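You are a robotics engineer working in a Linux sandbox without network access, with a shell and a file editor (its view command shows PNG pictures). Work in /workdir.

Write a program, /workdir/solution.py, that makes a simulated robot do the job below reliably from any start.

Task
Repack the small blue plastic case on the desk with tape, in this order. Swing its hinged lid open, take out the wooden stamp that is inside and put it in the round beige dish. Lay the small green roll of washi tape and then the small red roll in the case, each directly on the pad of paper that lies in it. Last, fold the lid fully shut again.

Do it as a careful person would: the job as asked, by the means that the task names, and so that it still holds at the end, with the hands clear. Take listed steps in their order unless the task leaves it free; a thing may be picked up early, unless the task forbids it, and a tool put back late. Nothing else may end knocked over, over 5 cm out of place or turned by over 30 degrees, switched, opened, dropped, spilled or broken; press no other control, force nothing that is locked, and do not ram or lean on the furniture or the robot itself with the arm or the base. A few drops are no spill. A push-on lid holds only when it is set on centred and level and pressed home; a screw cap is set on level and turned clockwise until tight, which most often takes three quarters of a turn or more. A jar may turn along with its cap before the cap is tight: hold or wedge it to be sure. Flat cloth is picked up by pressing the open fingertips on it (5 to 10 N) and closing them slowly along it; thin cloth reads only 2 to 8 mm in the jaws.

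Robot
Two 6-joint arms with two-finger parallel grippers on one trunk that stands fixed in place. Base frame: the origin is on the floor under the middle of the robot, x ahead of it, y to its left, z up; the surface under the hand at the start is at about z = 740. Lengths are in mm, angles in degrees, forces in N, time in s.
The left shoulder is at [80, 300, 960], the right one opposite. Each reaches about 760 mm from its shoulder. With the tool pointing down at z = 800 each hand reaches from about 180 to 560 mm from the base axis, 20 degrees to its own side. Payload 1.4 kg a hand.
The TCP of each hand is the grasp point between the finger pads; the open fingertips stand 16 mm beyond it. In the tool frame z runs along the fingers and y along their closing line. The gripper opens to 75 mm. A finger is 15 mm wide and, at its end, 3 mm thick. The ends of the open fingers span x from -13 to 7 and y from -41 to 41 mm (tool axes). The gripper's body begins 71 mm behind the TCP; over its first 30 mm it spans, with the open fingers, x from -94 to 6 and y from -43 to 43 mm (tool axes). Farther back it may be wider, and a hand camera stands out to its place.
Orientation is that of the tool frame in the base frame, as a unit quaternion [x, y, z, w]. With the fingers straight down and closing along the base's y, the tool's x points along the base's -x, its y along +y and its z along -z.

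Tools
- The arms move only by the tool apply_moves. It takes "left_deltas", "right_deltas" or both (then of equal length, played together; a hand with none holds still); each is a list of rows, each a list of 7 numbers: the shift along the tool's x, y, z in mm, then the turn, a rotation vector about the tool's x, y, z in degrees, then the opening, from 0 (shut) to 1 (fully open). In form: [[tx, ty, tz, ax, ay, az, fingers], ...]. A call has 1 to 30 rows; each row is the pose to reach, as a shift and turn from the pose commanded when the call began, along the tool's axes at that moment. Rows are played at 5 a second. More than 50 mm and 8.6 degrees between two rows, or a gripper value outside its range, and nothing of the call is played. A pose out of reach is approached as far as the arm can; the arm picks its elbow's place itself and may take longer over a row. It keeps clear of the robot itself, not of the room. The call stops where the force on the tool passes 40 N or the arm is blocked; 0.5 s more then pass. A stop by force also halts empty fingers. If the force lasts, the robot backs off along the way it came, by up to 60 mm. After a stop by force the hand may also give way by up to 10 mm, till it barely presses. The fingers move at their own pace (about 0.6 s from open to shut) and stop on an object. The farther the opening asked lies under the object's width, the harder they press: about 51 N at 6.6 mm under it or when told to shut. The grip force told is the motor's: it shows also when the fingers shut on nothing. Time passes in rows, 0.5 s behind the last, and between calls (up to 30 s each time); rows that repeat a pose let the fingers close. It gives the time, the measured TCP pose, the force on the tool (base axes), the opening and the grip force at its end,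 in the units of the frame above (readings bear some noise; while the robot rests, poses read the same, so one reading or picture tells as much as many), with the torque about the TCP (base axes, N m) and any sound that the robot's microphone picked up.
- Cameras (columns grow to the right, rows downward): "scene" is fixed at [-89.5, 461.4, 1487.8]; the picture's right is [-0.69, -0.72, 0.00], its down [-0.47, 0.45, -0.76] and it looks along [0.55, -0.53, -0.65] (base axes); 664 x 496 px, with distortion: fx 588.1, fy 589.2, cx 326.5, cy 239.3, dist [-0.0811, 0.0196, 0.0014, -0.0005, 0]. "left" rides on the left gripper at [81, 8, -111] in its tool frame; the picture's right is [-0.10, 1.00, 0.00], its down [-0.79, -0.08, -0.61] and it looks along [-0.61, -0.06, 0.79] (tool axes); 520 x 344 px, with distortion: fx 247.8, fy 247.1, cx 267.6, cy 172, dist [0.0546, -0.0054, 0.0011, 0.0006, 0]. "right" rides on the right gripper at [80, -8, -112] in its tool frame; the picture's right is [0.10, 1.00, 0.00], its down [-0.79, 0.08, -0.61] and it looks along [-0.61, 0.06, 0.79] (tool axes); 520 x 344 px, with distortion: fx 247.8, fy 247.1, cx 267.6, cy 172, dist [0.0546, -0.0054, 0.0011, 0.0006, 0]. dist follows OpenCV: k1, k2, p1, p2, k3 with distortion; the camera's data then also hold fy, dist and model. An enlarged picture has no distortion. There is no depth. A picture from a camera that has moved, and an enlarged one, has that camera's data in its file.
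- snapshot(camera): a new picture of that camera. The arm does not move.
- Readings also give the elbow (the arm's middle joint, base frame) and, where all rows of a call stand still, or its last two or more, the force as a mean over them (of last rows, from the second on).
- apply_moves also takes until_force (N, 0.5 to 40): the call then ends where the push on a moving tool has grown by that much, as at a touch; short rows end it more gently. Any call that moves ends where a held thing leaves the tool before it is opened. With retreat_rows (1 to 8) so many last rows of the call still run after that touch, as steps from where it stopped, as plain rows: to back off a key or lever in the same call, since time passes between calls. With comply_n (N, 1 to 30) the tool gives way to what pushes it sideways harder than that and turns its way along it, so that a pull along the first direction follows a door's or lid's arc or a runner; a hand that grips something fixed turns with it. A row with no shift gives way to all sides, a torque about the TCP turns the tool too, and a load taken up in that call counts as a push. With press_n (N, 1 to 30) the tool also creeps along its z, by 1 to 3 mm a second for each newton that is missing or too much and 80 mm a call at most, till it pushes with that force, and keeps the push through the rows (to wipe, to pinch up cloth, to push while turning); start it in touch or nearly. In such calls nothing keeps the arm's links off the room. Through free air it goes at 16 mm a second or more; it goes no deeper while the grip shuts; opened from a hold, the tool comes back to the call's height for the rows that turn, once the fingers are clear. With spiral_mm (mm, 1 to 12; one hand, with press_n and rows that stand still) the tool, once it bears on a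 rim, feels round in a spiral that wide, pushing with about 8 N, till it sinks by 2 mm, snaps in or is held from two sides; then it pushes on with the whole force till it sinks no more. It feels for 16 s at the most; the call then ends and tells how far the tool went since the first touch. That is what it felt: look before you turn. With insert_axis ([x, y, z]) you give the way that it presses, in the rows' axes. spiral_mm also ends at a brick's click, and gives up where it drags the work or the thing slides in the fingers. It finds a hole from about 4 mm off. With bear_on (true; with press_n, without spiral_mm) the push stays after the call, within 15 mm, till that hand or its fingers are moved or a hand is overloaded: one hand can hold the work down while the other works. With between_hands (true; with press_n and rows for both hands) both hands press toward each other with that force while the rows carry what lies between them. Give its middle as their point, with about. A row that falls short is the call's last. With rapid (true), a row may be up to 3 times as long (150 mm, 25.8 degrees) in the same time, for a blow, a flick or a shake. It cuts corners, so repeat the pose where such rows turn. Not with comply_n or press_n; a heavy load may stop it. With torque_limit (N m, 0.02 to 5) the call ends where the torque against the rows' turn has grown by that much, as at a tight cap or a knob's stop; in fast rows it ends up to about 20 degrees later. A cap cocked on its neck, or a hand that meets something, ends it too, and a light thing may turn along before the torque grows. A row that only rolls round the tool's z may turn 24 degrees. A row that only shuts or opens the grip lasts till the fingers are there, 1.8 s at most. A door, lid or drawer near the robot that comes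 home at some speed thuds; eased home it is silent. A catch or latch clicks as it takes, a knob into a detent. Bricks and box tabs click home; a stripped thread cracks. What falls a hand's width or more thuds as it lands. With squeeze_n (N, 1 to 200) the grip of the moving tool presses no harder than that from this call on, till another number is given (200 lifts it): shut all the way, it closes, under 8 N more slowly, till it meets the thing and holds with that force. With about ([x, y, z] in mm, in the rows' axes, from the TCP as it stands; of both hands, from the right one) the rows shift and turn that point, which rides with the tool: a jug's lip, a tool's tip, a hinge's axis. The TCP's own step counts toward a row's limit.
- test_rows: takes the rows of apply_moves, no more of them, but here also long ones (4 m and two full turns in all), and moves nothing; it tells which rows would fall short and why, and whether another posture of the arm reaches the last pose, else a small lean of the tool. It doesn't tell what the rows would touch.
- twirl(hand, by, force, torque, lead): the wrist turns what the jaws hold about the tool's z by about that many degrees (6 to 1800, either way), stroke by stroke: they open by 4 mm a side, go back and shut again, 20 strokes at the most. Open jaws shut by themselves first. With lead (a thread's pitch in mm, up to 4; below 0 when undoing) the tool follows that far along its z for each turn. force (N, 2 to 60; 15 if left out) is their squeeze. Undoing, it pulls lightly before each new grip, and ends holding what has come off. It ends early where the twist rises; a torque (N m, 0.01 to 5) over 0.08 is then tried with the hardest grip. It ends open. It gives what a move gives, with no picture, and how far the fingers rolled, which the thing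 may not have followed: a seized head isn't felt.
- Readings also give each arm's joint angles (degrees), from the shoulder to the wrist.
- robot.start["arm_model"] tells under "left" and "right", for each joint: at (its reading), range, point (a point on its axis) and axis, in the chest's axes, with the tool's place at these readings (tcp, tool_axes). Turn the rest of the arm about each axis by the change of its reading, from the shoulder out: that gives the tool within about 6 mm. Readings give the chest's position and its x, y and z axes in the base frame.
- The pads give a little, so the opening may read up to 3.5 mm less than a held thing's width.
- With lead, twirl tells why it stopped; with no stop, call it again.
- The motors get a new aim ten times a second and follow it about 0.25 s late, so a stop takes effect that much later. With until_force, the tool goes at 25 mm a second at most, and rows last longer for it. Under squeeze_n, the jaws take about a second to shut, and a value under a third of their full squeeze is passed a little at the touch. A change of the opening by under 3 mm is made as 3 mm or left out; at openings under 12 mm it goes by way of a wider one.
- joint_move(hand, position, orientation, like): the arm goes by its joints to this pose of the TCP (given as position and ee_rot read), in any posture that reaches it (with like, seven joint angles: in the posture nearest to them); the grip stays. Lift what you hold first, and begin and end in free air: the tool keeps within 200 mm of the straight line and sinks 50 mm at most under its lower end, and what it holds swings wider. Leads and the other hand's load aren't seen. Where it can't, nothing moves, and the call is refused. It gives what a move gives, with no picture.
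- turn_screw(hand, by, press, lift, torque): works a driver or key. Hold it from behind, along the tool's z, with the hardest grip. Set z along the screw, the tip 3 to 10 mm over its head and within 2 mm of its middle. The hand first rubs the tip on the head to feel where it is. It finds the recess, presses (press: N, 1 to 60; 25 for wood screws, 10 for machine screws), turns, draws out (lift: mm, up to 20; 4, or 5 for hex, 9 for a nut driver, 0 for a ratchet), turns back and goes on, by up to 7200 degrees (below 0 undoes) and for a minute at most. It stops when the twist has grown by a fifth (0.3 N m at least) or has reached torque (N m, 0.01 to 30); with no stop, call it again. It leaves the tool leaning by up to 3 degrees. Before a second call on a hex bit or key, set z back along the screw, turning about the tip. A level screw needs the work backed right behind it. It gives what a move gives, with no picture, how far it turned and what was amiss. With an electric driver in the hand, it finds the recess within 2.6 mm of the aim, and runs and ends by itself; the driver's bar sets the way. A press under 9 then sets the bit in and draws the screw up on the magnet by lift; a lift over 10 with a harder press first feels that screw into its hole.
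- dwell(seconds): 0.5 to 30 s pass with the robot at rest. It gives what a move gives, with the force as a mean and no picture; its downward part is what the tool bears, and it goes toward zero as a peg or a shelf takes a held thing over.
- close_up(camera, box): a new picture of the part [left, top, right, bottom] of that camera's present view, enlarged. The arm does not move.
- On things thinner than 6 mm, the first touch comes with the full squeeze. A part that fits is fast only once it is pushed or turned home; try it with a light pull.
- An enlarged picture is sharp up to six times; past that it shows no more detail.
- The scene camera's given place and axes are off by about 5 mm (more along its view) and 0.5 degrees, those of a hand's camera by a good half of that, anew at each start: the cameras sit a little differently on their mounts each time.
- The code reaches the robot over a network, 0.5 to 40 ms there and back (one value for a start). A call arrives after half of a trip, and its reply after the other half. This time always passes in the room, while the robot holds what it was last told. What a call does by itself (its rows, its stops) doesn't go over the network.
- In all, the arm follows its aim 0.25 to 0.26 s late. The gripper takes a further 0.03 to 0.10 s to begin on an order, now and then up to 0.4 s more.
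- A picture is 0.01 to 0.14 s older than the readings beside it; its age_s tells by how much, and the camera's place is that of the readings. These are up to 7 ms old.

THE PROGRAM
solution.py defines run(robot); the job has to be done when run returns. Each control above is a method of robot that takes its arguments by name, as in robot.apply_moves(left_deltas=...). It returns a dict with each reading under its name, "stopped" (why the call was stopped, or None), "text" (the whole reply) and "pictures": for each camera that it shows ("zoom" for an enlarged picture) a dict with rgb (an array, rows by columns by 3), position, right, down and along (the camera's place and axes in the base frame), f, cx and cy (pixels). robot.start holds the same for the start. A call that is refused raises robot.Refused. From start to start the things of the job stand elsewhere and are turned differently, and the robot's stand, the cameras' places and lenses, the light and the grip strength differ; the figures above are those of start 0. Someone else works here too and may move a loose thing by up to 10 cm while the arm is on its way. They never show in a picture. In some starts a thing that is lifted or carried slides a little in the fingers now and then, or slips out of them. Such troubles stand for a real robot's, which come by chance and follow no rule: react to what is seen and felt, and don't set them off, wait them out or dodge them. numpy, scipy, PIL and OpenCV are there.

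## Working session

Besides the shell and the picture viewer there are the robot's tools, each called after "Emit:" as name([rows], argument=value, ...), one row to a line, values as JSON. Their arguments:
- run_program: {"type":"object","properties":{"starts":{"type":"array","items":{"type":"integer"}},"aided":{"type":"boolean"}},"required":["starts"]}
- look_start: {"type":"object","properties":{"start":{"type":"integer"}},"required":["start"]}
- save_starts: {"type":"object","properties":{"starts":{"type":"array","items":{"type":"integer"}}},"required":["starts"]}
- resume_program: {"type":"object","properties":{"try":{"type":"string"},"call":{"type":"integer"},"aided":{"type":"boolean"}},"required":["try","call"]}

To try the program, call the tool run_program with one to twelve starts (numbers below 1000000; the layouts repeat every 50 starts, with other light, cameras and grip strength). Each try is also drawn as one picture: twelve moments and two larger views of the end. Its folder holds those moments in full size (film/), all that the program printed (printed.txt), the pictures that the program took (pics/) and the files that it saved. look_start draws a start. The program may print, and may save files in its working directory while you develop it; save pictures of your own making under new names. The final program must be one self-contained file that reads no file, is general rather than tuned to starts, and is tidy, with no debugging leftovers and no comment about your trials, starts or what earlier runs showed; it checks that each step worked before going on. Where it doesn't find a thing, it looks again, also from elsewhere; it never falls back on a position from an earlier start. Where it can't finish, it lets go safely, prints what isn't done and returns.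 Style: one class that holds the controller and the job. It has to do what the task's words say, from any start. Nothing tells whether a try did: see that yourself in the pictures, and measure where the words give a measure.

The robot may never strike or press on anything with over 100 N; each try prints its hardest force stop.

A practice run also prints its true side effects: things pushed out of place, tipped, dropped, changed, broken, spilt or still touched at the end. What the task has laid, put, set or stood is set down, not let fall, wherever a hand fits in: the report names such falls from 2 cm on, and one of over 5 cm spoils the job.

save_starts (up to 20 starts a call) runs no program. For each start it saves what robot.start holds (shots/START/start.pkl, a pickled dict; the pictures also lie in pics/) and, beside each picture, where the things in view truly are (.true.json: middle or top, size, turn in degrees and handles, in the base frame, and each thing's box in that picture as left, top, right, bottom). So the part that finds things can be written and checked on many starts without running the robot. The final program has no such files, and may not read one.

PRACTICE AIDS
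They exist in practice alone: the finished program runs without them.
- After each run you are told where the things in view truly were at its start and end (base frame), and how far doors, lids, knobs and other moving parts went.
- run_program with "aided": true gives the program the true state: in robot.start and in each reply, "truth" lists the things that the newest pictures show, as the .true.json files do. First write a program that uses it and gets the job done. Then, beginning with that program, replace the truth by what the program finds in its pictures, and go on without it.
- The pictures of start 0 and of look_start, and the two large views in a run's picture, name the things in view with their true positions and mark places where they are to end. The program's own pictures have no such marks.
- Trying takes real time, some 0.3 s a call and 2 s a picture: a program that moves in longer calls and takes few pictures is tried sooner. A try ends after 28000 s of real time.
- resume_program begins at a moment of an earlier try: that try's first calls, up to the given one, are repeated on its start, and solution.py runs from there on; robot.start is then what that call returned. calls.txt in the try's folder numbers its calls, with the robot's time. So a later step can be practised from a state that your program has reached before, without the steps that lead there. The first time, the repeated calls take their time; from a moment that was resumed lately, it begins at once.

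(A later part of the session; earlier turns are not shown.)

```bash
cd /workdir && wc -l src/*.py && cat src/job.py
```

```text
   819 src/core.py
   446 src/core_old.py
    85 src/dev.py
    38 src/faults.py
    21 src/faults2.py
    18 src/faults3.py
   555 src/job.py
    46 src/s1.py
    93 src/s2.py
     4 src/tail.py
  2125 total

    # --------------------------------------------------------------------------------------------------- getting around

    @staticmethod
    def hand_outline(width, roll):
        """Points in the tool frame: over the jaws with the space between them, and over the rest of hand and wrist."""
        def filled(*parts):
            return np.vstack([(part + (part[:, None] - part) * share).reshape(-1, 3)
                              for part in parts for share in (0.125, 0.25, 0.375, 0.5)])

        finger = np.array([[-5, 3, 16], [6, 3, 16], [0, 32, -58], [-86, 32, -58]]) + [0, width / 2, 0]
        body = block((-94, 6), (-43, 43), (-71, -101))
        wrist = block((-97, 35), (-32, 32), (-134, -200)) @ turn(z=-roll).T + [-43.5, 0, 0]
        camera = np.array([[x, y, z] for x, z in ((98, -98), (64, -124), (114, -119), (80, -145)) for y in (-30, 30)])
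        return filled(np.vstack([finger, finger * [1, -1, 1]])), filled(body, wrist, camera)

    def room(self, aim, roll):
        """How far a hand at this aim and roll keeps from the case, the dish, the robot's stand and the clutter."""
        def distance(beyond):
            return np.linalg.norm(np.maximum(beyond, 0), axis=1) + np.minimum(beyond.max(1), 0)

        def gap(spots, low, high):
            return distance(np.maximum(np.subtract(low, spots), spots - high)).min()

        jaws, others = self.hand_outline(aim.width, roll)
        points = (np.vstack([TCP, jaws, others]) - aim.point) @ aim.axes.T + aim.at
        case = self.belief("case")
        body = (points - case[:3]) @ turn(z=case[3])
        lid = (body - HINGE) @ turn(y=case[5]) + HINGE

        # Below the case's rim, all of the jaws have to keep to the TCP's side of its wall.
        outside = distance(np.abs(body[:, :2]) - [69, 79])
        across = np.where(np.arange(len(points)) <= len(jaws), outside * np.sign(outside[0]), np.abs(outside))
        gaps = [distance(np.c_[across - 1, body[:, 2] - 56]).min(), points[:, 0].min() - STAND]

        # The thin lid is taken for a thick one, on whichever of its sides that leaves more room.
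        gaps.append(max(gap(lid, (-78, -80, low), (70, 80, low + 28)) for low in (32, 56)))
        if "dish" in self.known and apart(points[0], self.belief("dish")) > 45:
            dish = points - self.belief("dish")[:3]
            gaps.append(distance(np.c_[np.hypot(*dish.T[:2]) - 48, dish[:, 2] - 36]).min())
        return min(gaps + [gap(points - self.anchor[:3], low, high) for low, high in CLUTTER.values()])

    def approach(self, hand, spot, pitches, width, headings, shorts, like=None, least=BRUSH):
        """The aim in easy reach that leaves most room, on one of these headings and so far short of a spot.

        The later pitches count only while the earlier ones leave little room. It keeps near an aim that it is like.
        """
        shoulder = self.chest[0] + self.chest[1] @ self.robot.start["arm_model"][hand]["point"][0]
        bearing = np.degrees(np.arctan2(spot[1] - shoulder[1], spot[0] - shoulder[0]))
        options = []
        for pitch in pitches:
            for heading, short in product(headings, shorts):
                aim = Aim(spot - turn(z=heading) @ [short, 0, 0], facing(heading, pitch), width, TCP)
                if like and np.linalg.norm(turn_between(like.axes, aim.axes)) > 25:
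                    continue
                angles, leeway = self.posture(hand, aim)
                room = self.room(aim, angles[5])
                if room > least and leeway > 0:
                    detour = 0.03 * abs(heading - bearing) + 0.05 * short
                    options.append((min(room, 22) + 3 * min(room, 0) + 2 * min(leeway, 8) - detour, room, aim))
            if any(room > 9 for _, room, _ in options):
                break
        if not options:
            raise RuntimeError("there is no room to reach in")
        return max(options, key=lambda option: option[0])[2]

    @staticmethod
    def above(aim, back, up):
        """An aim drawn back along the fingers and raised."""
        return aim._replace(at=aim.at - back * aim.axes[:, 2] + [0, 0, up])

    def holds(self, hand):
        return self.held is not None and self.held.hand == hand and abs(self.now[hand + "_width"] - self.held.girth) < 5

    def travel(self, hand, aim):
        """Go to an aim at a safe height and by a lane in front of the lid, with open jaws unless they hold a thing."""
        at, axes = self.where(hand, TCP)
        end, width = aim.at - aim.axes @ aim.point, 0 if self.holds(hand) else OPEN
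        clear = CLEAR + (max(np.linalg.norm(self.held.foot) - 24, 0) if self.holds(hand) else 0)
        level, lane = max(clear, end[2]), max(self.belief("case")[0] - 40, NEAR)
        path = [Aim([*at[:2], max(at[2], clear)], axes, None, TCP)]
        if abs(at[1] - end[1]) > 60 or np.linalg.norm(turn_between(axes, aim.axes)) > 30:
            path += [Aim([np.clip(at[0], NEAR, lane), at[1], max(at[2], level)], axes, width, TCP),
                     Aim([np.clip(end[0], NEAR, lane), end[1], level], aim.axes, width, TCP)]
        path += [Aim([*end[:2], level], aim.axes, width, TCP), Aim(end, aim.axes, width, TCP)]
        self.go(**{hand: path}, step=25, rest=2)

    def park(self, hand):
        """Take a hand out of the way, to its own side of the case."""
        x, y, z = self.anchor[:3] + [-70, 265 * SIDE[hand], 170]
        self.travel(hand, Aim(np.array([max(x, NEAR), y, z]), facing(0, 12)))

    # ------------------------------------------------------------------------------------------- the case and its catch

    @staticmethod
    def clamp(*stages):
        """Paths on which the inner pads of both hands' lower fingers act as one wide gripper.

        A stage: the middle between the pads, heading, pitch, gap to the case, squeeze and lift (N a hand).
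        """
        paths = {hand: [] for hand in HANDS}
        for middle, yaw, pitch, gap, squeeze, lift in stages:
            for hand, side in SIDE.items():
                spin = turn(z=yaw)
                axes = spin @ turn(y=-pitch) @ turn(x=-45 * side) @ facing(0, 5)
                paths[hand].append(Aim(middle + spin @ [0, side * (80 + gap), 0], axes, OPEN,
                                       TIP + [0, side * OPEN / 2, 0], spin @ [0, -side * squeeze, lift]))
        return paths

    def measure_case(self):
        """Look at the case with both hands from where they are, or with every camera. Whether both hands saw it."""
        for _ in range(2):
            places = [self.belief("case") for hand in HANDS if self.see(hand, "case")]
            if len(places) < 2 or apart(*places) < 12:
                break
            for hand in HANDS:
                self.doubt(hand, [1.5] * 6)
        if not places and not self.spy("case"):
            raise RuntimeError("the case is not to be seen")
        return len(places) == 2

    def take_case(self, grip, pitch):
        """Bring both hands beside the case, measure it and clamp it at this point of its own frame."""
        for _ in range(4):
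            middle, yaw = self.on_case(grip), self.belief("case")[3]
            aloof = turn(z=yaw) @ ([0, 0, 20] if self.case_stands() else [-30, 0, 55])
            self.go(**self.clamp((middle + aloof, yaw, 0, 45, 0, 0)), rest=2)
            if self.measure_case() and np.linalg.norm(self.on_case(grip) - middle) < 20:
                break
        middle, yaw = self.on_case(grip), self.belief("case")[3]
        self.go(**self.clamp((middle + [0, 0, 15], yaw, pitch, 14, 0, 0), (middle, yaw, pitch, 9, 0, 0)), step=15)
        self.settle(*HANDS)
        self.go(**self.clamp((middle, yaw, pitch, 0, 0, 0)), step=4, rest=0)
        self.go(**self.clamp((middle, yaw, pitch, 0, SQUEEZE, 0)), step=10)
        return middle, yaw

    def carry_case(self, stages):
        """Move the clamped case through stages of middle, heading, pitch and lift; it swivels between the pads."""
        self.move(**self.clamp(*[(at, yaw, pitch, 0, SQUEEZE, lift) for at, yaw, pitch, lift in stages]), step=7)

    def leave_case(self, middle, yaw, pitch, away):
        stages = [(middle + [0, 0, 3], yaw, pitch, 0, 0, 0), (middle + [0, 0, 12], yaw, pitch, 15, 0, 0),
                  (middle + away, yaw, 0, 45, 0, 0)]
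        for _ in range(3):
            if self.move(**self.clamp(*stages), step=12, rest=2):
                break

    def stand_case(self):
        """Lift the case by its front end, so that it swivels about its rear edge, and stand it on its back."""
        middle, yaw = self.take_case([-44, 0, 24], 8)
        if self.home is None:
            self.home = self.belief("case")
        spot, spin = np.array([max(self.anchor[0] - 70, NEAR - 10), middle[1], DESK + 115]), turn(z=yaw)
        self.carry_case([(middle + spin @ [-6, 0, 46], yaw, 5, 0.7), (middle + spin @ [-16, 0, 81], yaw, 0, 0.7),
                         (spot + [-15, 0, 20], 0, -8, 1.3), (spot + [-15, 0, 3], 0, -10, 0), (spot, 0, -10, -1)])
        self.leave_case(spot, 0, -10, [0, 0, 20])
        self.adopt("case", [spot[0] - 94, spot[1], DESK, 0, 90, 0])
        self.measure_case()

    def pry(self, foot, push):
        """Press one fingertip on the standing case's top and spread the other against the lid's tab."""
        hand = self.choose_hand()
        side, width = SIDE[hand], 47 - foot

        def aim(height, spread=0, force=(0, 0, 0), place=foot):
            spin = turn(z=self.belief("case")[3])
            axes = spin @ turn(y=-np.degrees(3.6 / (width + 3))) @ facing(-90 * side, 0)
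            return Aim(self.on_case([-70 - height, 0, place]), axes, width + spread,
                       TIP - [0, side * ((width + spread) / 2 + 3), 0], spin @ force)

        beside = Aim(self.on_case([-125, 110 * side, 30]), facing(-90 * side, 30))
        self.go(**{hand: [beside, aim(45, 40, place=5)]}, rest=2)
        self.see(hand, "case")
        self.go(**{hand: aim(16)}, step=15, rest=2)
        self.see(hand, "case")
        self.go(**{hand: aim(11)}, step=15)
        self.settle(hand, within=1.3)
        self.go(**{hand: aim(0)}, step=4, rest=0)

        jacobian = self.chain(hand, self.joints[hand])[2][:3]
        give = 1000 * jacobian @ (jacobian / STIFFNESS).T
        hardest = min(PRESS + 3, PRESS_REACH / np.linalg.norm(give @ [push / 25, 0, -1]))
        if self.move(**{hand: [aim(0, 0, [0, 0, -12]), aim(0, 0, [push / 2, 0, -20])]}, step=12, rest=2):
            force = [push, 0, -min(hardest, 20 * PRESS / max(self.now[hand + "_force"][2], 10))]
            for spread in (0, 3, 6, 9, 12):
                if not self.move(**{hand: aim(0, spread, force)}):
                    break

        spread = self.width[hand] - width
        self.move(**{hand: [aim(0, spread), aim(15, spread), aim(45, 40, place=5)]}, step=15, rest=2)
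        self.doubt("case", [3, 3, 0, 2])
        self.see(hand, "case")
        self.go(**{hand: beside._replace(at=self.on_case([-125, 140 * side, 30]))})

    def lay_case(self):
        """Carry the standing case back to its place, land its rear edge and lower it about that edge."""
        middle, yaw = self.take_case([-44, 0, 36], -10)
        place = self.home.copy()
        place[0] = np.clip(FAR, place[0] - 30, place[0] - 5)
        stages = [(middle + [0, 0, 18], yaw, -10, 1.3)]
        for x, z, pitch, lift in ((28, 130, 25, 1.3), (12, 120, 25, 0.5), (-12, 116, 22, 0), (-38, 108, 16, 0),
                                  (-60, 95, 8, 0), (-72, 78, 0, 0.3), (-64, 55, 0, 0.6), (-41, 38, 0, 0)):
            stages.append((self.on_case([x, 0, z], place), place[3], pitch, lift))
        self.carry_case(stages)
        self.leave_case(stages[-1][0], place[3], 0, turn(z=place[3]) @ [-30, 0, 45])
        self.adopt("case", [*place[:4], 0, self.belief("case")[5]])
        self.measure_case()

    def release_catch(self):
        """Go on from how the case is seen to lie, till it is flat on the desk with its lid off the catch."""
        self.tilts = (0, 90)
        for _ in range(12):
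            to_pry = self.lid_is_caught() and self.pries
            if self.case_stands() and to_pry:
                self.pry(*self.pries.pop(0))
            elif self.case_stands():
                self.lay_case()
            elif to_pry:
                self.stand_case()
            else:
                break
        if self.case_stands() or self.lid_is_caught():
            raise RuntimeError("the lid's catch does not let go")
        self.tilts = (0,)

    # ---------------------------------------------------------------------------------------------------------- the lid

    def choose_hand(self):
        """Give the hand on whose side the case lies, and take the other one out of its way."""
        hand, other = HANDS if self.belief("case")[1] >= 0 else HANDS[::-1]
        self.park(other)
        return hand

    def cage(self, hand, angle, width=30):
        """The aim with the lid's tab loosely between the open jaws, at this angle of the lid."""
        pose = np.r_[self.belief("case")[:5], angle]
        slope, lean, depth = (np.interp(angle, (20, 75, WIDE), values)
                              for values in ((48, 55, 66), (5, 35, 40), (-76, -72, -69)))
        axes = turn(z=pose[3]) @ turn(y=slope - 90) @ facing(-90 * SIDE[hand], lean)
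        return Aim(self.on_case([depth, 0, 57.5], pose, True), axes, width, TCP)

    def swing(self, hand, start, end):
        angles = np.linspace(start, end, int(abs(end - start) / 8) + 2)[1:]
        self.go(**{hand: [self.cage(hand, angle) for angle in angles]}, step=11)

    def over_lid(self, hand, width):
        """The aim from which a hand comes to the upright lid's edge."""
        return Aim(self.on_case([-30, 15 * SIDE[hand], 225]), facing(-40 * SIDE[hand], 20), width)

    def look_in(self, hand):
        """Look down on the case from in front of where its lid rises. Whether the lid is off the case's mouth."""
        side = SIDE[hand]
        for _ in range(3):
            case = self.belief("case")
            self.travel(hand, Aim(self.on_case([-55, 25 * side, 135]), facing(case[3] - 25 * side, 14)))
            if self.see(hand, "case") and apart(self.belief("case"), case) < 25:
                return self.colours(self.picture)[1]["case"][self.patch(hand, self.on_case(MOUTH))].mean() < 0.8
            self.spy("case")
        raise RuntimeError("the case is not to be seen")

    def raise_lid(self, hand):
        """Lift the tab on one finger, swing the lid wide and leave it upright, where it stays."""
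        axes, finger = self.cage(hand, 0).axes, TIP - [0, 25 * SIDE[hand], 0]
        self.go(**{hand: [Aim(self.on_case([-100, 40 * SIDE[hand], 115]), axes, 60),
                          Aim(self.on_case([-84, 0, 68]), axes, 60)]}, rest=2)
        self.see(hand, "case")
        if self.lid_is_caught():
            raise RuntimeError("the lid's catch has taken again")
        axes = self.cage(hand, 0).axes
        self.go(**{hand: Aim(self.on_case([-83, 0, 43]), axes, 50, finger)}, step=15)
        self.settle(hand)
        self.go(**{hand: [Aim(self.on_case([-70, 0, z]), axes, 50, finger) for z in (43, 70)]}, step=4, rest=0)
        self.go(**{hand: self.cage(hand, 22)}, step=8, rest=0)
        self.swing(hand, 22, WIDE)
        self.swing(hand, WIDE, UPRIGHT - 1)
        loose = self.cage(hand, UPRIGHT + 1, 56)
        self.go(**{hand: [loose, self.above(loose, 45, 0)]}, step=8)
        self.go(**{hand: self.over_lid(hand, OPEN)})
        self.adopt_lid(UPRIGHT)

    def open_lid(self):
        self.release_catch()
        hand = self.choose_hand()
        if not self.lid_is_up():
            self.raise_lid(hand)
        if not self.look_in(hand):
            self.adopt_lid(AJAR)
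            raise RuntimeError("the lid did not stay up")
        self.park(hand)

    def lower_lid(self, hand):
        """Lead the lid down by its tab till it rests on the catch."""
        angle = self.belief("case")[5]
        loose = self.cage(hand, angle, 56)
        self.go(**{hand: [self.over_lid(hand, 56), self.above(loose, 45, 0)]})
        self.go(**{hand: loose}, step=8)
        self.go(**{hand: self.cage(hand, angle)})
        self.swing(hand, angle, 14)
        low = self.cage(hand, 6, 38)
        self.go(**{hand: [low, self.above(low, 35, 0)]}, step=6)
        self.adopt_lid(AJAR)

    def press_lid(self, hand):
        """Press on the lid's front, harder by steps, till the catch clicks."""
        def aim(height, force=0.0):
            return Aim(self.on_case([-56, 0, height]), facing(self.belief("case")[3] - 25 * SIDE[hand], 10), 20,
                       force=np.array([0, 0, -force]))

        self.go(**{hand: aim(95)}, rest=2)
        self.see(hand, "case")
        self.go(**{hand: aim(62)}, step=6, rest=0)
        for force in (6, 11, 16, 21, 25):
            if not self.move(**{hand: aim(60, force)}, step=12, rest=2) or "click" in self.now["text"]:
                break
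        self.move(**{hand: [aim(62), aim(90)]}, step=15)

    def shut_lid(self):
        hand = self.choose_hand()
        self.doubt("case", [2, 2, 0, 1, 0, 3 * self.lid_is_up()])
        if self.look_in(hand):
            self.lower_lid(hand)
            if self.look_in(hand):
                self.adopt_lid(UPRIGHT)
                raise RuntimeError("the lid did not come down")
        elif self.lid_is_up():
            self.adopt_lid(AJAR)
        self.press_lid(hand)
        self.go(**self.clamp((self.on_case([-74, 0, 85]), self.belief("case")[3], 0, 45, 0, 0)), rest=2)
        if not self.measure_case() or not self.lid_is_caught():
            raise RuntimeError("the lid's catch has not taken")

    # ---------------------------------------------------------------------------------------------- the stamp and rolls

    def watch(self, hand, spot, height=95, pitch=20):
        """Turn a hand's camera on a spot of the desk."""
        headings, shorts = np.arange(-60, 61, 15), (15, 40, 80, 130, 200, 280)
        self.travel(hand, self.approach(hand, np.r_[spot[:2], DESK + height], [pitch], OPEN, headings, shorts))

    def sight(self, hand, name):
        """Measure a thing from close by; where it isn't as believed, search the desk for it from several places."""
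        vantages = list(VANTAGES)
        if name == "stamp" and name not in self.known | self.handled:
            self.adopt(name, [*self.on_case([30, 0, PAD]), 0, 0])
        elif name not in self.known:
            self.spy(name)
        for _ in range(2 * len(VANTAGES) + 3):
            if name in self.known:
                believed = self.belief(name)
                if self.in_case(name):
                    self.look_in(hand)
                else:
                    self.watch(hand, believed)
                if not self.see(hand, name):
                    self.known.discard(name)
                elif apart(self.belief(name), believed) < 40:
                    return
            elif vantages:
                x, y, pitch = vantages.pop(0)
                self.watch(hand, self.anchor[:2] + [x, y * SIDE[hand]], 170, pitch)
                if not self.see(hand, name) and not self.spy(name) and name == "stamp":
                    self.look_in(hand)
                    self.see(hand, name)
        raise RuntimeError(f"the {NAMES[name]} is not to be seen")

    def is_still_there(self, hand, name):
        """Whether a new picture shows a thing where it was believed to be."""
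        believed = self.belief(name)
        return self.see(hand, name) and apart(self.belief(name), believed) <= 15

    def grasp(self, hand, name, like=None):
        """The aim at which the open jaws stand round a thing; the stamp is best taken along its yaw."""
        pose, corners = self.belief(name), np.vstack(self.solids(name, self.state))
        if name in ROLLS:
            width, headings = (60, np.arange(-30, 51, 10)) if self.in_case(name) else (70, np.arange(-90, 101, 10))
            return self.approach(hand, pose[:3] + [0, 0, 18], PITCHES, width, headings, [5], like)
        spot = pose[:3] + [0, 0, 0.8 * np.ptp(corners[:, 2])]
        headings = (pose[3] + [0, 180, -90, 90] + 180) % 360 - 180
        pitches = PITCHES[::-1] if self.is_tipped(name) else PITCHES
        for least, heading in product((-3, BRUSH), headings[np.abs(headings) < 105]):
            width = min(np.ptp(corners @ turn(z=heading)[:, 1]) + 20, 66)
            with suppress(RuntimeError):
                return self.approach(hand, spot, pitches, width, [heading], [4], like, least)
        raise RuntimeError("there is no room to take the stamp")

    def pick(self, hand, name):
        """Grip a thing and note how it lies in the hand. If nothing hides it, it is seen again on the way down."""
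        if name == "stamp" or not self.in_case(name):
            self.sight(hand, name)
        in_view = name not in self.handled if name == "stamp" else not self.in_case(name)
        aim = self.grasp(hand, name)
        self.travel(hand, self.above(aim, 25, 45 if self.in_case(name) else 15))
        for back, up in ((12, 18), (0, 12)):
            if in_view and not self.is_still_there(hand, name):
                raise RuntimeError(f"the {NAMES[name]} is no longer where it was")
            aim = self.grasp(hand, name, aim)
            self.go(**{hand: self.above(aim, back, up)}, step=12, rest=2)
        self.settle(hand)
        self.go(**{hand: aim}, step=5)
        self.grip(hand, 0, squeeze_n=GRIP)
        self.handled.add(name)
        (at, axes), girth = self.where(hand, TCP), self.now[hand + "_width"]
        corners = np.vstack(self.solids(name, self.state))
        if not -6 < girth - np.ptp(corners @ aim.axes[:, 1]) < 3:
            self.grip(hand, aim.width)
            raise RuntimeError(f"the jaws missed the {NAMES[name]}")
        self.held = Held(hand, girth, (self.belief(name)[:3] - at) @ axes * [1, 0, 1], (corners - at) @ axes, aim,
                         round(np.degrees(np.arccos(-aim.axes[2, 2]))), 0.55 * np.ptp(corners[:, 2]))

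    def place_on_pad(self, name):
        """Where a roll is to lie: in its own berth, or farther from the other roll if that lies too near."""
        spot, other = self.on_case(BERTHS[name]), ROLLS[1 - ROLLS.index(name)]
        if self.in_case(other):
            away = (spot - self.belief(other)[:3]) * [1, 1, 0]
            spot += away * max(0.0, 57 / np.linalg.norm(away) - 1)
        return spot

    def berth(self, hand, name):
        """The aim at which the held thing rests in its place."""
        if name == "stamp":
            spot, width, headings = self.belief("dish")[:3] + [0, 0, 5], self.held.girth + 12, np.arange(-60, 61, 10)
        else:
            spot, width, headings = self.place_on_pad(name), 56, self.belief("case")[3] + np.arange(-10, 31, 10)
        aim = self.approach(hand, spot + [0, 0, 19], [self.held.pitch], width, headings, [5])
        return aim._replace(at=spot - aim.axes @ self.held.foot)

    def put(self, hand, aim):
        """Set the held thing down at an aim and take the hand back to where it came from.

        A touch too high up calls for a new look. If it recurs, the thing has slid in the jaws and is resting.
        """
        if not self.holds(hand):
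            raise RuntimeError("the jaws have lost what they held")
        back = Aim(*self.where(hand, TCP), None, TCP)
        self.go(**{hand: self.above(aim, 0, 20)._replace(width=None)}, step=12)
        self.settle(hand, tries=2)
        for height, push in ((12, 0), (6, 0), (0, 1.0)):
            lower = self.above(aim, 0, height)._replace(width=None, force=np.array([0, 0, -push]))
            self.go(**{hand: lower}, step=4, rest=2)
            if self.where(hand, aim.point)[0][2] - lower.at[2] > 6:
                break
        if self.where(hand, aim.point)[0][2] - aim.at[2] > self.held.slack:
            self.held = self.held._replace(slack=self.held.slack + 5)
            raise RuntimeError("something is in the way of setting down")
        self.held = None
        self.grip(hand, aim.width)
        self.go(**{hand: self.above(aim, 5, 25)}, step=8, rest=0)
        self.go(**{hand: back}, step=20)

    def turn_stamp(self, hand):
        """Stand the held stamp on the pad on its far edge, so far over that it settles on its next face."""
        spot, yaw = self.on_case([-10, 38, PAD]), self.belief("case")[3] - 93
        aim = self.approach(hand, spot + [0, 0, 55], OVER, self.held.girth + 14, [yaw], [0])
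        self.travel(hand, Aim(spot + [0, 0, 85], facing(yaw, 20), None, TCP))
        self.put(hand, aim._replace(at=spot - [0, 0, (self.held.corners @ aim.axes[2]).min()]))
        self.adopt("stamp", [*spot, yaw, 0])

    def is_stowed(self, hand, name):
        """Look whether the stamp's wood or sole shows in the dish, or a roll lies in its place on the pad."""
        if name == "stamp":
            self.sight(hand, "dish")
            hue, dish = self.colours(self.picture)[0]["hue"], self.belief("dish")[:3]
            inner, whole = (self.patch(hand, dish + corners) for corners in (prism(36, 36, 36, (35,)), SHAPES["dish"]))
            tint = hue[inner] - np.median(hue[whole & ~inner])
            return (np.abs(tint - 17) < 9).mean() > 0.12 or (np.abs(tint + 17) < 7).mean() > 0.2
        self.look_in(hand)
        return self.see_in_case(hand, name) and apart(self.belief(name), self.place_on_pad(name)) < 12

    def stow(self, hand, name):
        """Take the stamp to the dish or a roll to the pad."""
        if not self.holds(hand):
            self.held = None
            if name in self.handled and self.is_stowed(hand, name):
                self.park(hand)
                return
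            if name == "stamp" and name not in self.handled:
                self.sight(hand, "dish")
            self.pick(hand, name)
        for _ in range(5):
            if self.is_tipped(name):
                self.turn_stamp(hand)
                self.pick(hand, name)
        self.travel(hand, self.above(self.berth(hand, name), 15, 55))
        if not self.is_still_there(hand, "dish" if name == "stamp" else "case"):
            if name == "stamp":
                self.sight(hand, "dish")
            else:
                self.look_in(hand)
            self.travel(hand, self.above(self.berth(hand, name), 15, 55))
        self.put(hand, self.berth(hand, name))
        if not self.is_stowed(hand, name):
            raise RuntimeError(f"the {NAMES[name]} does not lie in its place")
        self.park(hand)

    # ---------------------------------------------------------------------------------------------------------- the job

    def survey(self):
        """Find the case; each hand's looks at it from two sides also tell how far that arm is off its readings."""
        headings = [25, 50]
        while not self.spy("case"):
            if not headings:
                raise RuntimeError("the case is not to be seen")
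            heading = headings.pop(0)
            self.go(**{hand: Aim(self.where(hand, TCP)[0], facing(-heading * side, 15), OPEN, TCP)
                       for hand, side in SIDE.items()}, rest=2)
        self.anchor = self.belief("case")
        for name in ("dish", *ROLLS):
            self.spy(name)
        for hand, side in SIDE.items():
            yaw = self.belief("case")[3]
            for at, axes in (([-105, 55 * side, 120], facing(yaw - 15 * side, 25)),
                             ([-70, 125 * side, 110], turn(z=yaw) @ turn(x=-45 * side) @ facing(0, 5))):
                self.go(**{hand: Aim(self.on_case(at), axes, OPEN)}, rest=2)
                self.see(hand, "case")
        self.anchor = self.belief("case")

    def back_off(self):
        """Raise the hands that are low, with their jaws as they are."""
        for hand in HANDS:
            at, axes = self.where(hand, TCP)
            self.move(**{hand: Aim([*at[:2], max(at[2], CLEAR)], axes, None, TCP)}, step=12, rest=2)

    def withdraw(self):
        """Put what is still in a hand back where it was taken, and take the hands out of the way."""
        for hand in HANDS:
            if self.holds(hand):
                self.travel(hand, self.above(self.held.source, 15, 55))
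                self.put(hand, self.held.source)
            if self.anchor is not None:
                self.park(hand)

    def attempt(self, words, step):
        """Try a step again after each setback, going on from what is then seen and felt."""
        for _ in range(TRIES):
            try:
                step()
                return True
            except (RuntimeError, ValueError, cv2.error) as setback:
                print(f"Trying to {words}: {setback}")
                with suppress(RuntimeError):
                    self.back_off()
        return False

    def run(self):
        steps = [("find the case", self.survey),
                 ("open the lid", self.open_lid),
                 ("put the stamp in the dish", lambda: self.stow("left", "stamp")),
                 ("lay the green roll in the case", lambda: self.stow("right", "green")),
                 ("lay the red roll in the case", lambda: self.stow("right", "red")),
                 ("shut the lid", self.shut_lid)]
        while steps and self.attempt(*steps[0]):
            del steps[0]
        undone = [words for words, _ in steps]
        if not self.attempt("clear the hands", self.withdraw):
            undone.append("clear the hands")
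        print("Not done: " + "; ".join(undone) if undone else "The case is repacked and shut.")
```

```bash
cd /workdir && sed -n 1,420p src/core.py
```

```text
"""Repack the blue case: open its lid, put the stamp in the dish, lay in the green and the red roll, shut the lid.

The lid's catch holds more than the case weighs, and the lid covers all of the case's top. So both hands stand the case
on its back, where one finger holds it down while the other pushes the lid's tab off the catch, and lay it down again.

The joints are soft and their readings are off. One estimate holds the poses of the things along with the errors of
the arms and cameras, and each outline that is fitted to a picture improves all of them. Forces are exerted by
commanding the joints beyond a contact.

Lengths are in mm, angles in degrees and forces in N. The case's frame has its origin under the middle of its floor,
x toward the hinge and z up. Its pose is x, y, z, yaw, tilt onto its back and lid angle; a thing's is x, y, z, yaw,
and the stamp's ends with the number of the way it lies.
"""
from collections import namedtuple
from contextlib import suppress
from itertools import product

import cv2
import numpy as np
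from scipy.ndimage import binary_fill_holes, gaussian_filter, map_coordinates
from scipy.spatial.transform import Rotation


def turn(x=0.0, y=0.0, z=0.0):
    """Rotation matrix of a rotation vector."""
    return cv2.Rodrigues(np.radians([x, y, z], dtype=float))[0]


def turn_between(start, end):
    """Rotation vector that takes one set of axes to another."""
    return Rotation.from_matrix(end @ start.T).as_rotvec(degrees=True)


def facing(yaw, pitch):
    """Tool axes with the fingers down, swung by pitch toward the heading yaw."""
    return turn(z=yaw) @ turn(y=-pitch) @ np.diag([-1.0, 1.0, -1.0])


def apart(one, other):
    """Distance of two places, seen from above."""
    return np.linalg.norm(np.subtract(one[:2], other[:2]))


def block(xs, ys, zs):
    """All points with these coordinates."""
    return np.array(list(product(xs, ys, zs)), float)


def prism(a, b, radius, zs, steps=5):
    """Corners of an upright prism over a rounded rectangle of half sides a and b."""
    ring = [(sx * (a - radius + radius * np.cos(t)), sy * (b - radius + radius * np.sin(t)))
            for sx in (1, -1) for sy in (1, -1) for t in np.linspace(0, np.pi / 2, steps)]
    return np.array([[x, y, z] for x, y in ring for z in zs])


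# The robot.
HANDS = ("left", "right")
SIDE = {"left": 1, "right": -1}
JOINTS = [0, 1, 3, 4, 5, 6]                                 # the readings that belong to joints which move
STIFFNESS = np.array([80.0, 80.0, 80.0, 10.0, 10.0, 10.0])  # N m per radian
DEAD_BAND = np.array([0.2, 0.7, 0.48, 0.33, 0.35, 0.3])     # by which friction keeps a joint behind its command
LINK_FLEX = 0.12                                            # unread bend of a link, as a share of its joint's
TCP, TIP = np.zeros(3), np.array([0.0, 0.0, 16.0])
OPEN = 75
STAND, NEAR, FAR = 175.0, 360.0, 480.0                      # x of the robot's front and of the ends of easy reach

# The desk: its height, the hands' height when they travel, and boxes round the case's place that hold other things.
DESK = 740.0
CLEAR = DESK + 100
CLUTTER = {"shelf": ((152, -999, 95), (999, 999, 999)), "shelf's leg": ((155, -394, -99), (180, -370, 999)),
           "pen cups": ((150, -5, -99), (999, 999, 999)), "basket": ((-12, 303, -99), (999, 999, 155)),
           "grey box": ((-42, -999, -99), (999, -524, 999)), "side table": ((-999, -999, -99), (999, -620, 999))}
# Places to search from, ahead of the case's place and to a hand's side of it, with the fingers' pitch.
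VANTAGES = ((-10, 250, 20), (-55, 250, -6), (40, 170, 20), (30, 400, 20), (-55, 400, -6), (-55, 130, 0))

# The case, in its own frame.
BODY = prism(69.8, 79.7, 11.5, (0, 56))
FACES = [sign * (BODY - BODY.mean(0))[:, axis] > np.ptp(BODY[:, axis]) / 2 - 12
         for axis in range(3) for sign in (1, -1)]
LID = block((-69.5, 69.5), (-79.5, 79.5), (56, 59))
TAB = block((-78, -69.5), (-20, 20), (56, 59.5))
LABEL = block((-70.1,), (-45.8, 45.8), (15.4, 36.5))
MOUTH = block((-68, 68), (-78, 78), (56,))
HEEL, HINGE = np.array([70.0, 0.0, 0.0]), np.array([72.0, 0.0, 57.0])
PAD = 16.0
BERTHS = {"green": (-14, 25, PAD), "red": (25, -20, PAD)}
AJAR, UPRIGHT, WIDE = 2.6, 90.0, 106.0                      # the lid: resting on its catch, left standing, swung to

# The other things: their outlines, and their colours as hue, its tolerance, and least and most saturation.
ROLLS = ("green", "red")
NAMES = {"stamp": "stamp", "dish": "dish", "green": "green roll", "red": "red roll"}
ROLL, CORE = prism(24, 24, 24, (0, 15), 9), prism(17, 17, 17, (15,), 9)
WOOD = np.vstack([block((-22.5, 22.5), (-15.5, 15.5), (7.5, 27.5)) + sign * chamfer
                  for chamfer in 2.5 * np.eye(3) for sign in (1, -1)])
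SOLE = block((-22.5, 22.5), (-15.5, 15.5), (0, 5))
# The stamp on its sole, on an end, on a side and on its back; on an end or a side, its sole faces along its yaw.
LIES = (np.eye(3), turn(y=-90), turn(y=-90) @ turn(z=90), turn(y=180) @ turn(z=90))
SHAPES = {"green": ROLL, "red": ROLL, "stamp": WOOD,
          "dish": np.vstack([prism(38, 38, 38, (0,), 9), prism(48, 48, 48, (36,), 9)])}
HUES = {"case": (208, 22, 0.28, 1.0), "green": (122, 35, 0.22, 1.0), "red": (358, 14, 0.45, 1.0),
        "dish": (26, 13, 0.16, 0.65), "stamp": (35, 13, 0.2, 0.8), "sole": (8, 13, 0.35, 0.85)}
REACHES = (26, 14, 10, 6, 4, 3, 2)                          # pixels within which an outline seeks edges, step by step

# The handling.
SQUEEZE, GRIP = 8.0, 18.0                                   # on the case between both hands, on a thing in the jaws
PRESS, PRESS_REACH = 30.0, 92.0                             # on the standing case, and how far beyond it to command
PRIES = ((29, 2), (22, 4), (22, 5.5), (26, 5), (20, 6))     # where the pressing finger stands, and its forward push
PITCHES = (42, 46, 50)                                      # of the fingers on a thing: as a rule, and if cramped
OVER = (-15, -10, -5, 0, 5, 10)                             # and to turn a thing over, as far as the arm reaches
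BRUSH = -11                                                 # the least room in which a hand still slips past a thing
TRIES = 8

# The parts of the estimate, and how uncertain each is at first: joint and camera errors, then the things' poses.
ARM_ERRORS = [2.0] * 6 + [0.5] * 3 + [0.4] * 3
SPREADS = {"left": ARM_ERRORS, "right": ARM_ERRORS, "scene": [5] * 3 + [0.5] * 3,
           "case": [0] * 6, "dish": [0] * 4, "green": [0] * 4, "red": [0] * 4, "stamp": [0] * 5}

# A pose for a point of the tool, with the jaws' opening (None keeps it) and the force to exert there.
Aim = namedtuple("Aim", "at axes width point force", defaults=(None, TIP, np.zeros(3)))
# A thing in the jaws: their opening on it, its foot and corners in the tool frame, the aim and pitch at which it was
# taken, and by how much it may touch down too high.
Held = namedtuple("Held", "hand girth foot corners source pitch slack")


class Repacker:
    """Drives the arms, keeps track of the things and does the job. A setback is raised as a RuntimeError."""

    def __init__(self, robot):
        self.robot = robot
        start = robot.start
        self.chest = np.array(start["chest position"], float), np.array(start["chest axes"], float).T

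        # For each arm: joints as read, commanded and aimed at, the way they last turned, their trim, and the load.
        self.joints, self.sent, self.goal, self.way, self.trim, self.load = {}, {}, {}, {}, {}, {}
        self.width = {hand: min(OPEN, start[hand + "_width"]) for hand in HANDS}
        self.adrift = set()
        self.now = None
        self.take_reading(start)

        # The estimate with its covariance, and what the cameras need.
        spreads = np.concatenate(list(SPREADS.values()))
        ends = np.cumsum([len(spread) for spread in SPREADS.values()])
        self.slots = dict(zip(SPREADS, np.split(np.arange(len(spreads)), ends[:-1])))
        self.state, self.cover = np.zeros(len(spreads)), np.diag(np.square(spreads) + 1e-4)
        self.known = set()
        self.mount, self.told_mount, self.seen_at = {}, {}, {}
        self.picture = None

        # The job: where the case was found and where it is to end, how it may lie, and what has been handled.
        self.anchor = self.home = self.held = None
        self.tilts = (0,)
        self.pries = list(PRIES * 2)
        self.handled = set()

        for hand in HANDS:
            self.resync(hand)
            self.find_mount(hand)

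    # --------------------------------------------------------------------------------------------------------- the arms

    def chain(self, hand, angles):
        """TCP position, axes and Jacobian (m and rad) at these joint angles."""
        model = self.robot.start["arm_model"][hand]
        shift, spin = self.chest
        points, axes = [], []
        for joint, angle in zip(JOINTS, angles):
            axis, point = np.array(model["axis"][joint]), np.array(model["point"][joint])
            axis = axis / np.linalg.norm(axis)
            points.append(spin @ point + shift)
            axes.append(spin @ axis)
            step = turn(*axis * (angle - model["at"][joint]))
            shift, spin = spin @ (point - step @ point) + shift, spin @ step
        tcp, axes = spin @ np.array(model["tcp"]) + shift, np.array(axes)
        u, _, v = np.linalg.svd(np.array(model["tool_axes"]).T)
        return tcp, spin @ u @ v, np.vstack([np.cross(axes, tcp - np.array(points)).T / 1000, axes.T])

    def solve(self, hand, tcp, axes, angles):
        """Joint angles for a pose, starting from nearby ones."""
        for _ in range(25):
            at, spin, jacobian = self.chain(hand, angles)
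            miss = np.r_[(tcp - at) / 1000, np.radians(turn_between(spin, axes))]
            if np.abs(miss).max() < 2e-5:
                break
            step = np.degrees(np.linalg.solve(jacobian.T @ jacobian + 1e-5 * np.eye(6), jacobian.T @ miss))
            angles = angles + step / max(1.0, np.abs(step).max() / 20)
        return angles

    def ranges(self, hand):
        """The least and the greatest angles that the joints are told to take."""
        return np.array(self.robot.start["arm_model"][hand]["range"])[JOINTS].T + [[1.5], [-1.5]]

    def posture(self, hand, aim):
        """Joint angles at an aim, and by how much they keep within their ranges: below zero if it is out of reach."""
        model, tcp = self.robot.start["arm_model"][hand], aim.at - aim.axes @ aim.point
        angles = self.solve(hand, tcp, aim.axes, np.array(model["at"])[JOINTS])
        at, axes, _ = self.chain(hand, angles)
        if np.linalg.norm(at - tcp) + np.linalg.norm(turn_between(axes, aim.axes)) > 1:
            return angles, -99.0
        low, high = self.ranges(hand) + self.state[self.slots[hand][:6]]
        return angles, min((angles - low - [0, 0, 20, 0, 0, 0]).min(), (high - angles).min())

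    def take_reading(self, reply):
        self.now = reply
        for hand in HANDS:
            axes = Rotation.from_quat(reply[hand + "_ee_rot"]).as_matrix()
            rough = np.array(reply[hand + "_joint angles"])[JOINTS]
            self.joints[hand] = self.solve(hand, np.array(reply[hand + "_position"]), axes, rough)

    def resync(self, hand):
        """After a stop the robot aims at where the arm stands."""
        self.sent[hand], self.goal[hand] = self.joints[hand].copy(), None
        self.way[hand], self.trim[hand], self.load[hand] = np.zeros((3, 6))

    def catch_up(self, *hands):
        """A stop in touch leaves the robot aiming beyond the hand; back in free air, the readings tell by how much."""
        for hand in hands:
            if hand in self.adrift and not self.load[hand].any():
                self.adrift.remove(hand)
                self.sent[hand] = self.joints[hand] + DEAD_BAND * self.way[hand]

    def true_joints(self, hand, state):
        return self.joints[hand] + state[self.slots[hand][:6]] - LINK_FLEX * (self.sent[hand] - self.joints[hand])

    def where(self, hand, point=TIP):
        """Where a point of the tool truly is, and the tool's axes."""
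        tcp, axes, _ = self.chain(hand, self.true_joints(hand, self.state))
        return tcp + axes @ point, axes

    def command(self, hand, angles):
        """Joint command that holds the arm at these true angles under its load (N and N m at the TCP)."""
        bend = np.degrees(self.chain(hand, angles)[2].T @ self.load[hand] / STIFFNESS)
        lead = self.trim[hand] + DEAD_BAND * self.way[hand]
        return np.clip(angles - self.state[self.slots[hand][:6]] + (1 + LINK_FLEX) * bend + lead, *self.ranges(hand))

    def play(self, rows, **options):
        """Send rows of joint commands and openings, split so that they keep the robot's limits. False on a stop."""
        hands = list(rows[0])
        poses, before = [], {hand: self.sent[hand] for hand in hands}
        for row in rows:
            count = 1
            for hand in hands:
                a, b = self.chain(hand, before[hand]), self.chain(hand, row[hand][0])
                count = max(count, int(np.ceil(np.linalg.norm(b[0] - a[0]) / 45)),
                            int(np.ceil(np.linalg.norm(turn_between(a[1], b[1])) / 7.5)))
            for part in np.arange(1, count + 1) / count:
                poses.append({hand: (before[hand] + (angles - before[hand]) * part, width)
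                              for hand, (angles, width) in row.items()})
            before = {hand: row[hand][0] for hand in hands}
        for first in range(0, len(poses), 30):
            batch = poses[first:first + 30]
            deltas = {hand + "_deltas": [self.delta(hand, *pose[hand]) for pose in batch] for hand in hands}
            try:
                self.take_reading(self.robot.apply_moves(**deltas, **options))
            except self.robot.Refused as refusal:
                self.goal.update(dict.fromkeys(hands))
                raise RuntimeError(refusal) from refusal
            self.sent.update({hand: batch[-1][hand][0] for hand in hands})
            if self.now["stopped"] or "out of reach" in self.now["text"]:
                for hand in HANDS if self.now["stopped"] else hands:
                    self.resync(hand)
                self.adrift.update(hands)
                return False
        return True

    def delta(self, hand, angles, width):
        """The robot's row for a joint command and an opening."""
        (origin, axes, _), (tcp, spin, _) = self.chain(hand, self.sent[hand]), self.chain(hand, angles)
        return np.r_[axes.T @ (tcp - origin), axes.T @ turn_between(axes, spin), width / OPEN].tolist()

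    def move(self, step=35.0, rest=1, **paths):
        """Lead the named hands together through their aims, then rest for some rows. False if it was cut short."""
        paths = {hand: path if isinstance(path, list) else [path] for hand, path in paths.items()}
        angles = {hand: self.true_joints(hand, self.state) if self.goal[hand] is None else self.goal[hand]
                  for hand in paths}
        rows = []
        for aims in zip(*paths.values()):
            legs, count = {}, 1
            for hand, aim in zip(paths, aims):
                tcp, axes, _ = self.chain(hand, angles[hand])
                begin, twist = tcp + axes @ aim.point, turn_between(axes, aim.axes)
                load = np.r_[aim.force, np.cross(aim.axes @ aim.point / 1000, aim.force)]
                legs[hand] = aim, begin, axes, twist, self.load[hand], load
                effort = 6 * np.linalg.norm(load[:3] - self.load[hand][:3])
                count = max(count, int(np.ceil((np.linalg.norm(aim.at - begin) + effort) / step)),
                            int(np.ceil(np.linalg.norm(twist) / 6)))
            for part in np.arange(1, count + 1) / count:
                row = {}
                for hand, (aim, begin, axes, twist, old, new) in legs.items():
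                    spin = turn(*twist * part) @ axes
                    reached = self.solve(hand, begin + (aim.at - begin) * part - spin @ aim.point, spin, angles[hand])
                    self.way[hand] = np.clip(self.way[hand] + (reached - angles[hand]) / 0.3, -1, 1)
                    self.trim[hand] *= np.exp(-np.abs(reached - angles[hand]) / 3)
                    angles[hand], self.load[hand] = reached, old + (new - old) * part
                    if aim.width is not None:
                        self.width[hand] = aim.width
                    row[hand] = self.command(hand, reached), self.width[hand]
                rows.append(row)
        self.goal.update(angles)
        arrived = self.play(rows + rows[-1:] * rest)
        if arrived and rest > 1:
            self.catch_up(*paths)
        return arrived

    def go(self, **how):
        """A move that has to arrive."""
        if not self.move(**how):
            raise RuntimeError(self.now["stopped"] or "a pose was out of reach")

    def settle(self, *hands, within=2.5, tries=3):
        """In free air, work off what joint friction and sag leave of the way to the last aim."""
        for _ in range(tries):
            row = {}
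            for hand in hands:
                if self.goal[hand] is None:
                    continue
                tcp, axes, _ = self.chain(hand, self.goal[hand])
                short = np.linalg.norm(tcp + axes @ TIP - self.where(hand)[0])
                if short > 14:
                    raise RuntimeError("something holds the arm back")
                if short < within:
                    continue
                miss = self.goal[hand] - self.true_joints(hand, self.state)
                way = np.where(np.abs(miss) > 0.08, np.sign(miss), self.way[hand])
                self.trim[hand] += np.where(way * self.way[hand] > 0.5, 0.7, 0.1) * miss
                self.way[hand] = way
                row[hand] = self.command(hand, self.goal[hand]), self.width[hand]
            if not row:
                break
            self.play([row, row])

    def grip(self, hand, width, **options):
        """Open or shut the jaws where they stand."""
        self.width[hand] = width
        self.play([{hand: (self.sent[hand], width)}] * 3, **options)

    # ----------------------------------------------------------------------------------------------------- the estimate

    def belief(self, name):
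        return self.state[self.slots[name]].copy()

    def assume(self, name, pose, spread):
        """Set what is believed of a thing, unrelated to all that was seen before."""
        slot = self.slots[name]
        self.state[slot] = pose
        self.cover[slot, :] = self.cover[:, slot] = 0
        self.cover[slot, slot] = np.square(spread) + 1e-4
        self.known.add(name)

    def adopt(self, name, pose):
        """Believe a thing to be at about this pose."""
        if name == "case":
            self.assume(name, pose, [25, 25, 0.3, 10, 1.5 if pose[4] > 45 else 0, 4 if pose[5] > 45 else 0])
        else:
            self.assume(name, pose, [25, 25, 1, 20, 0] if name == "stamp" else [25, 25, 0.3, 0])

    def adopt_lid(self, angle):
        self.adopt("case", [*self.belief("case")[:5], angle])

    def doubt(self, name, spread):
        """Make the first values of a part of the estimate less certain."""
        slot = self.slots[name][:len(spread)]
        self.cover[slot, slot] += np.square(spread)

    def case_stands(self):
        return self.belief("case")[4] > 45

    def lid_is_up(self):
        return self.belief("case")[5] > 45

    def lid_is_caught(self):
        return self.belief("case")[5] < AJAR / 2

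    def is_tipped(self, name):
        return name == "stamp" and self.belief(name)[4] > 0.5

    def on_case(self, points, pose=None, lid=False):
        """Base coordinates of points of the case's body or lid."""
        pose = self.belief("case") if pose is None else pose
        points = np.array(points, float)
        if lid:
            points = (points - HINGE) @ turn(y=pose[5]).T + HINGE
        return ((points - HEEL) @ turn(y=pose[4]).T + HEEL) @ turn(z=pose[3]).T + pose[:3]

    def solids(self, name, state):
        """The convex parts of a thing, in base coordinates."""
        pose = state[self.slots[name]]
        if name == "case":
            return [self.on_case(LID, pose, True), self.on_case(BODY, pose), self.on_case(TAB, pose, True),
                    self.on_case(LABEL, pose)]
        if name == "stamp":
            corners = np.vstack([WOOD, SOLE]) @ (turn(z=pose[3]) @ LIES[round(pose[4])]).T
            return np.split(corners + pose[:3] - [*corners.mean(0)[:2], corners[:, 2].min()], [len(WOOD)])
        return [SHAPES[name] + pose[:3]]

    def ground(self, name, spot):
        """Height of what a thing rests on at this place."""
        if "case" in self.known and name != "dish":
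            case = self.belief("case")
            if (np.abs((spot[:2] - case[:2]) @ turn(z=case[3])[:2, :2]) < [70, 80]).all():
                return DESK + PAD
        return DESK

    def in_case(self, name):
        return name in self.known and self.ground(name, self.belief(name)) > DESK

    def rests(self, name):
        """The ways in which a thing may rest, as poses at the base's origin."""
        if name == "stamp":
            ways = [(0, 0)]
            if name in self.handled:
                ways = [*product((0, 90), (0, 3)), *product((0, 90, 180, -90), (1, 2))]
            return [np.array([0, 0, level, *way]) for level in (DESK, DESK + PAD) for way in ways]
        if name != "case":
            return [np.array([0, 0, DESK, 0])]
        yaw, _, lid = self.belief("case")[3:]
        return [np.array([0, 0, DESK, yaw, tilt, lid]) for tilt in self.tilts]

    @staticmethod
    def regress(residual, value, prior, information, scale, sigma, rounds):
        """Robust Gauss-Newton fit against a Gaussian prior; also gives the information gained."""
```

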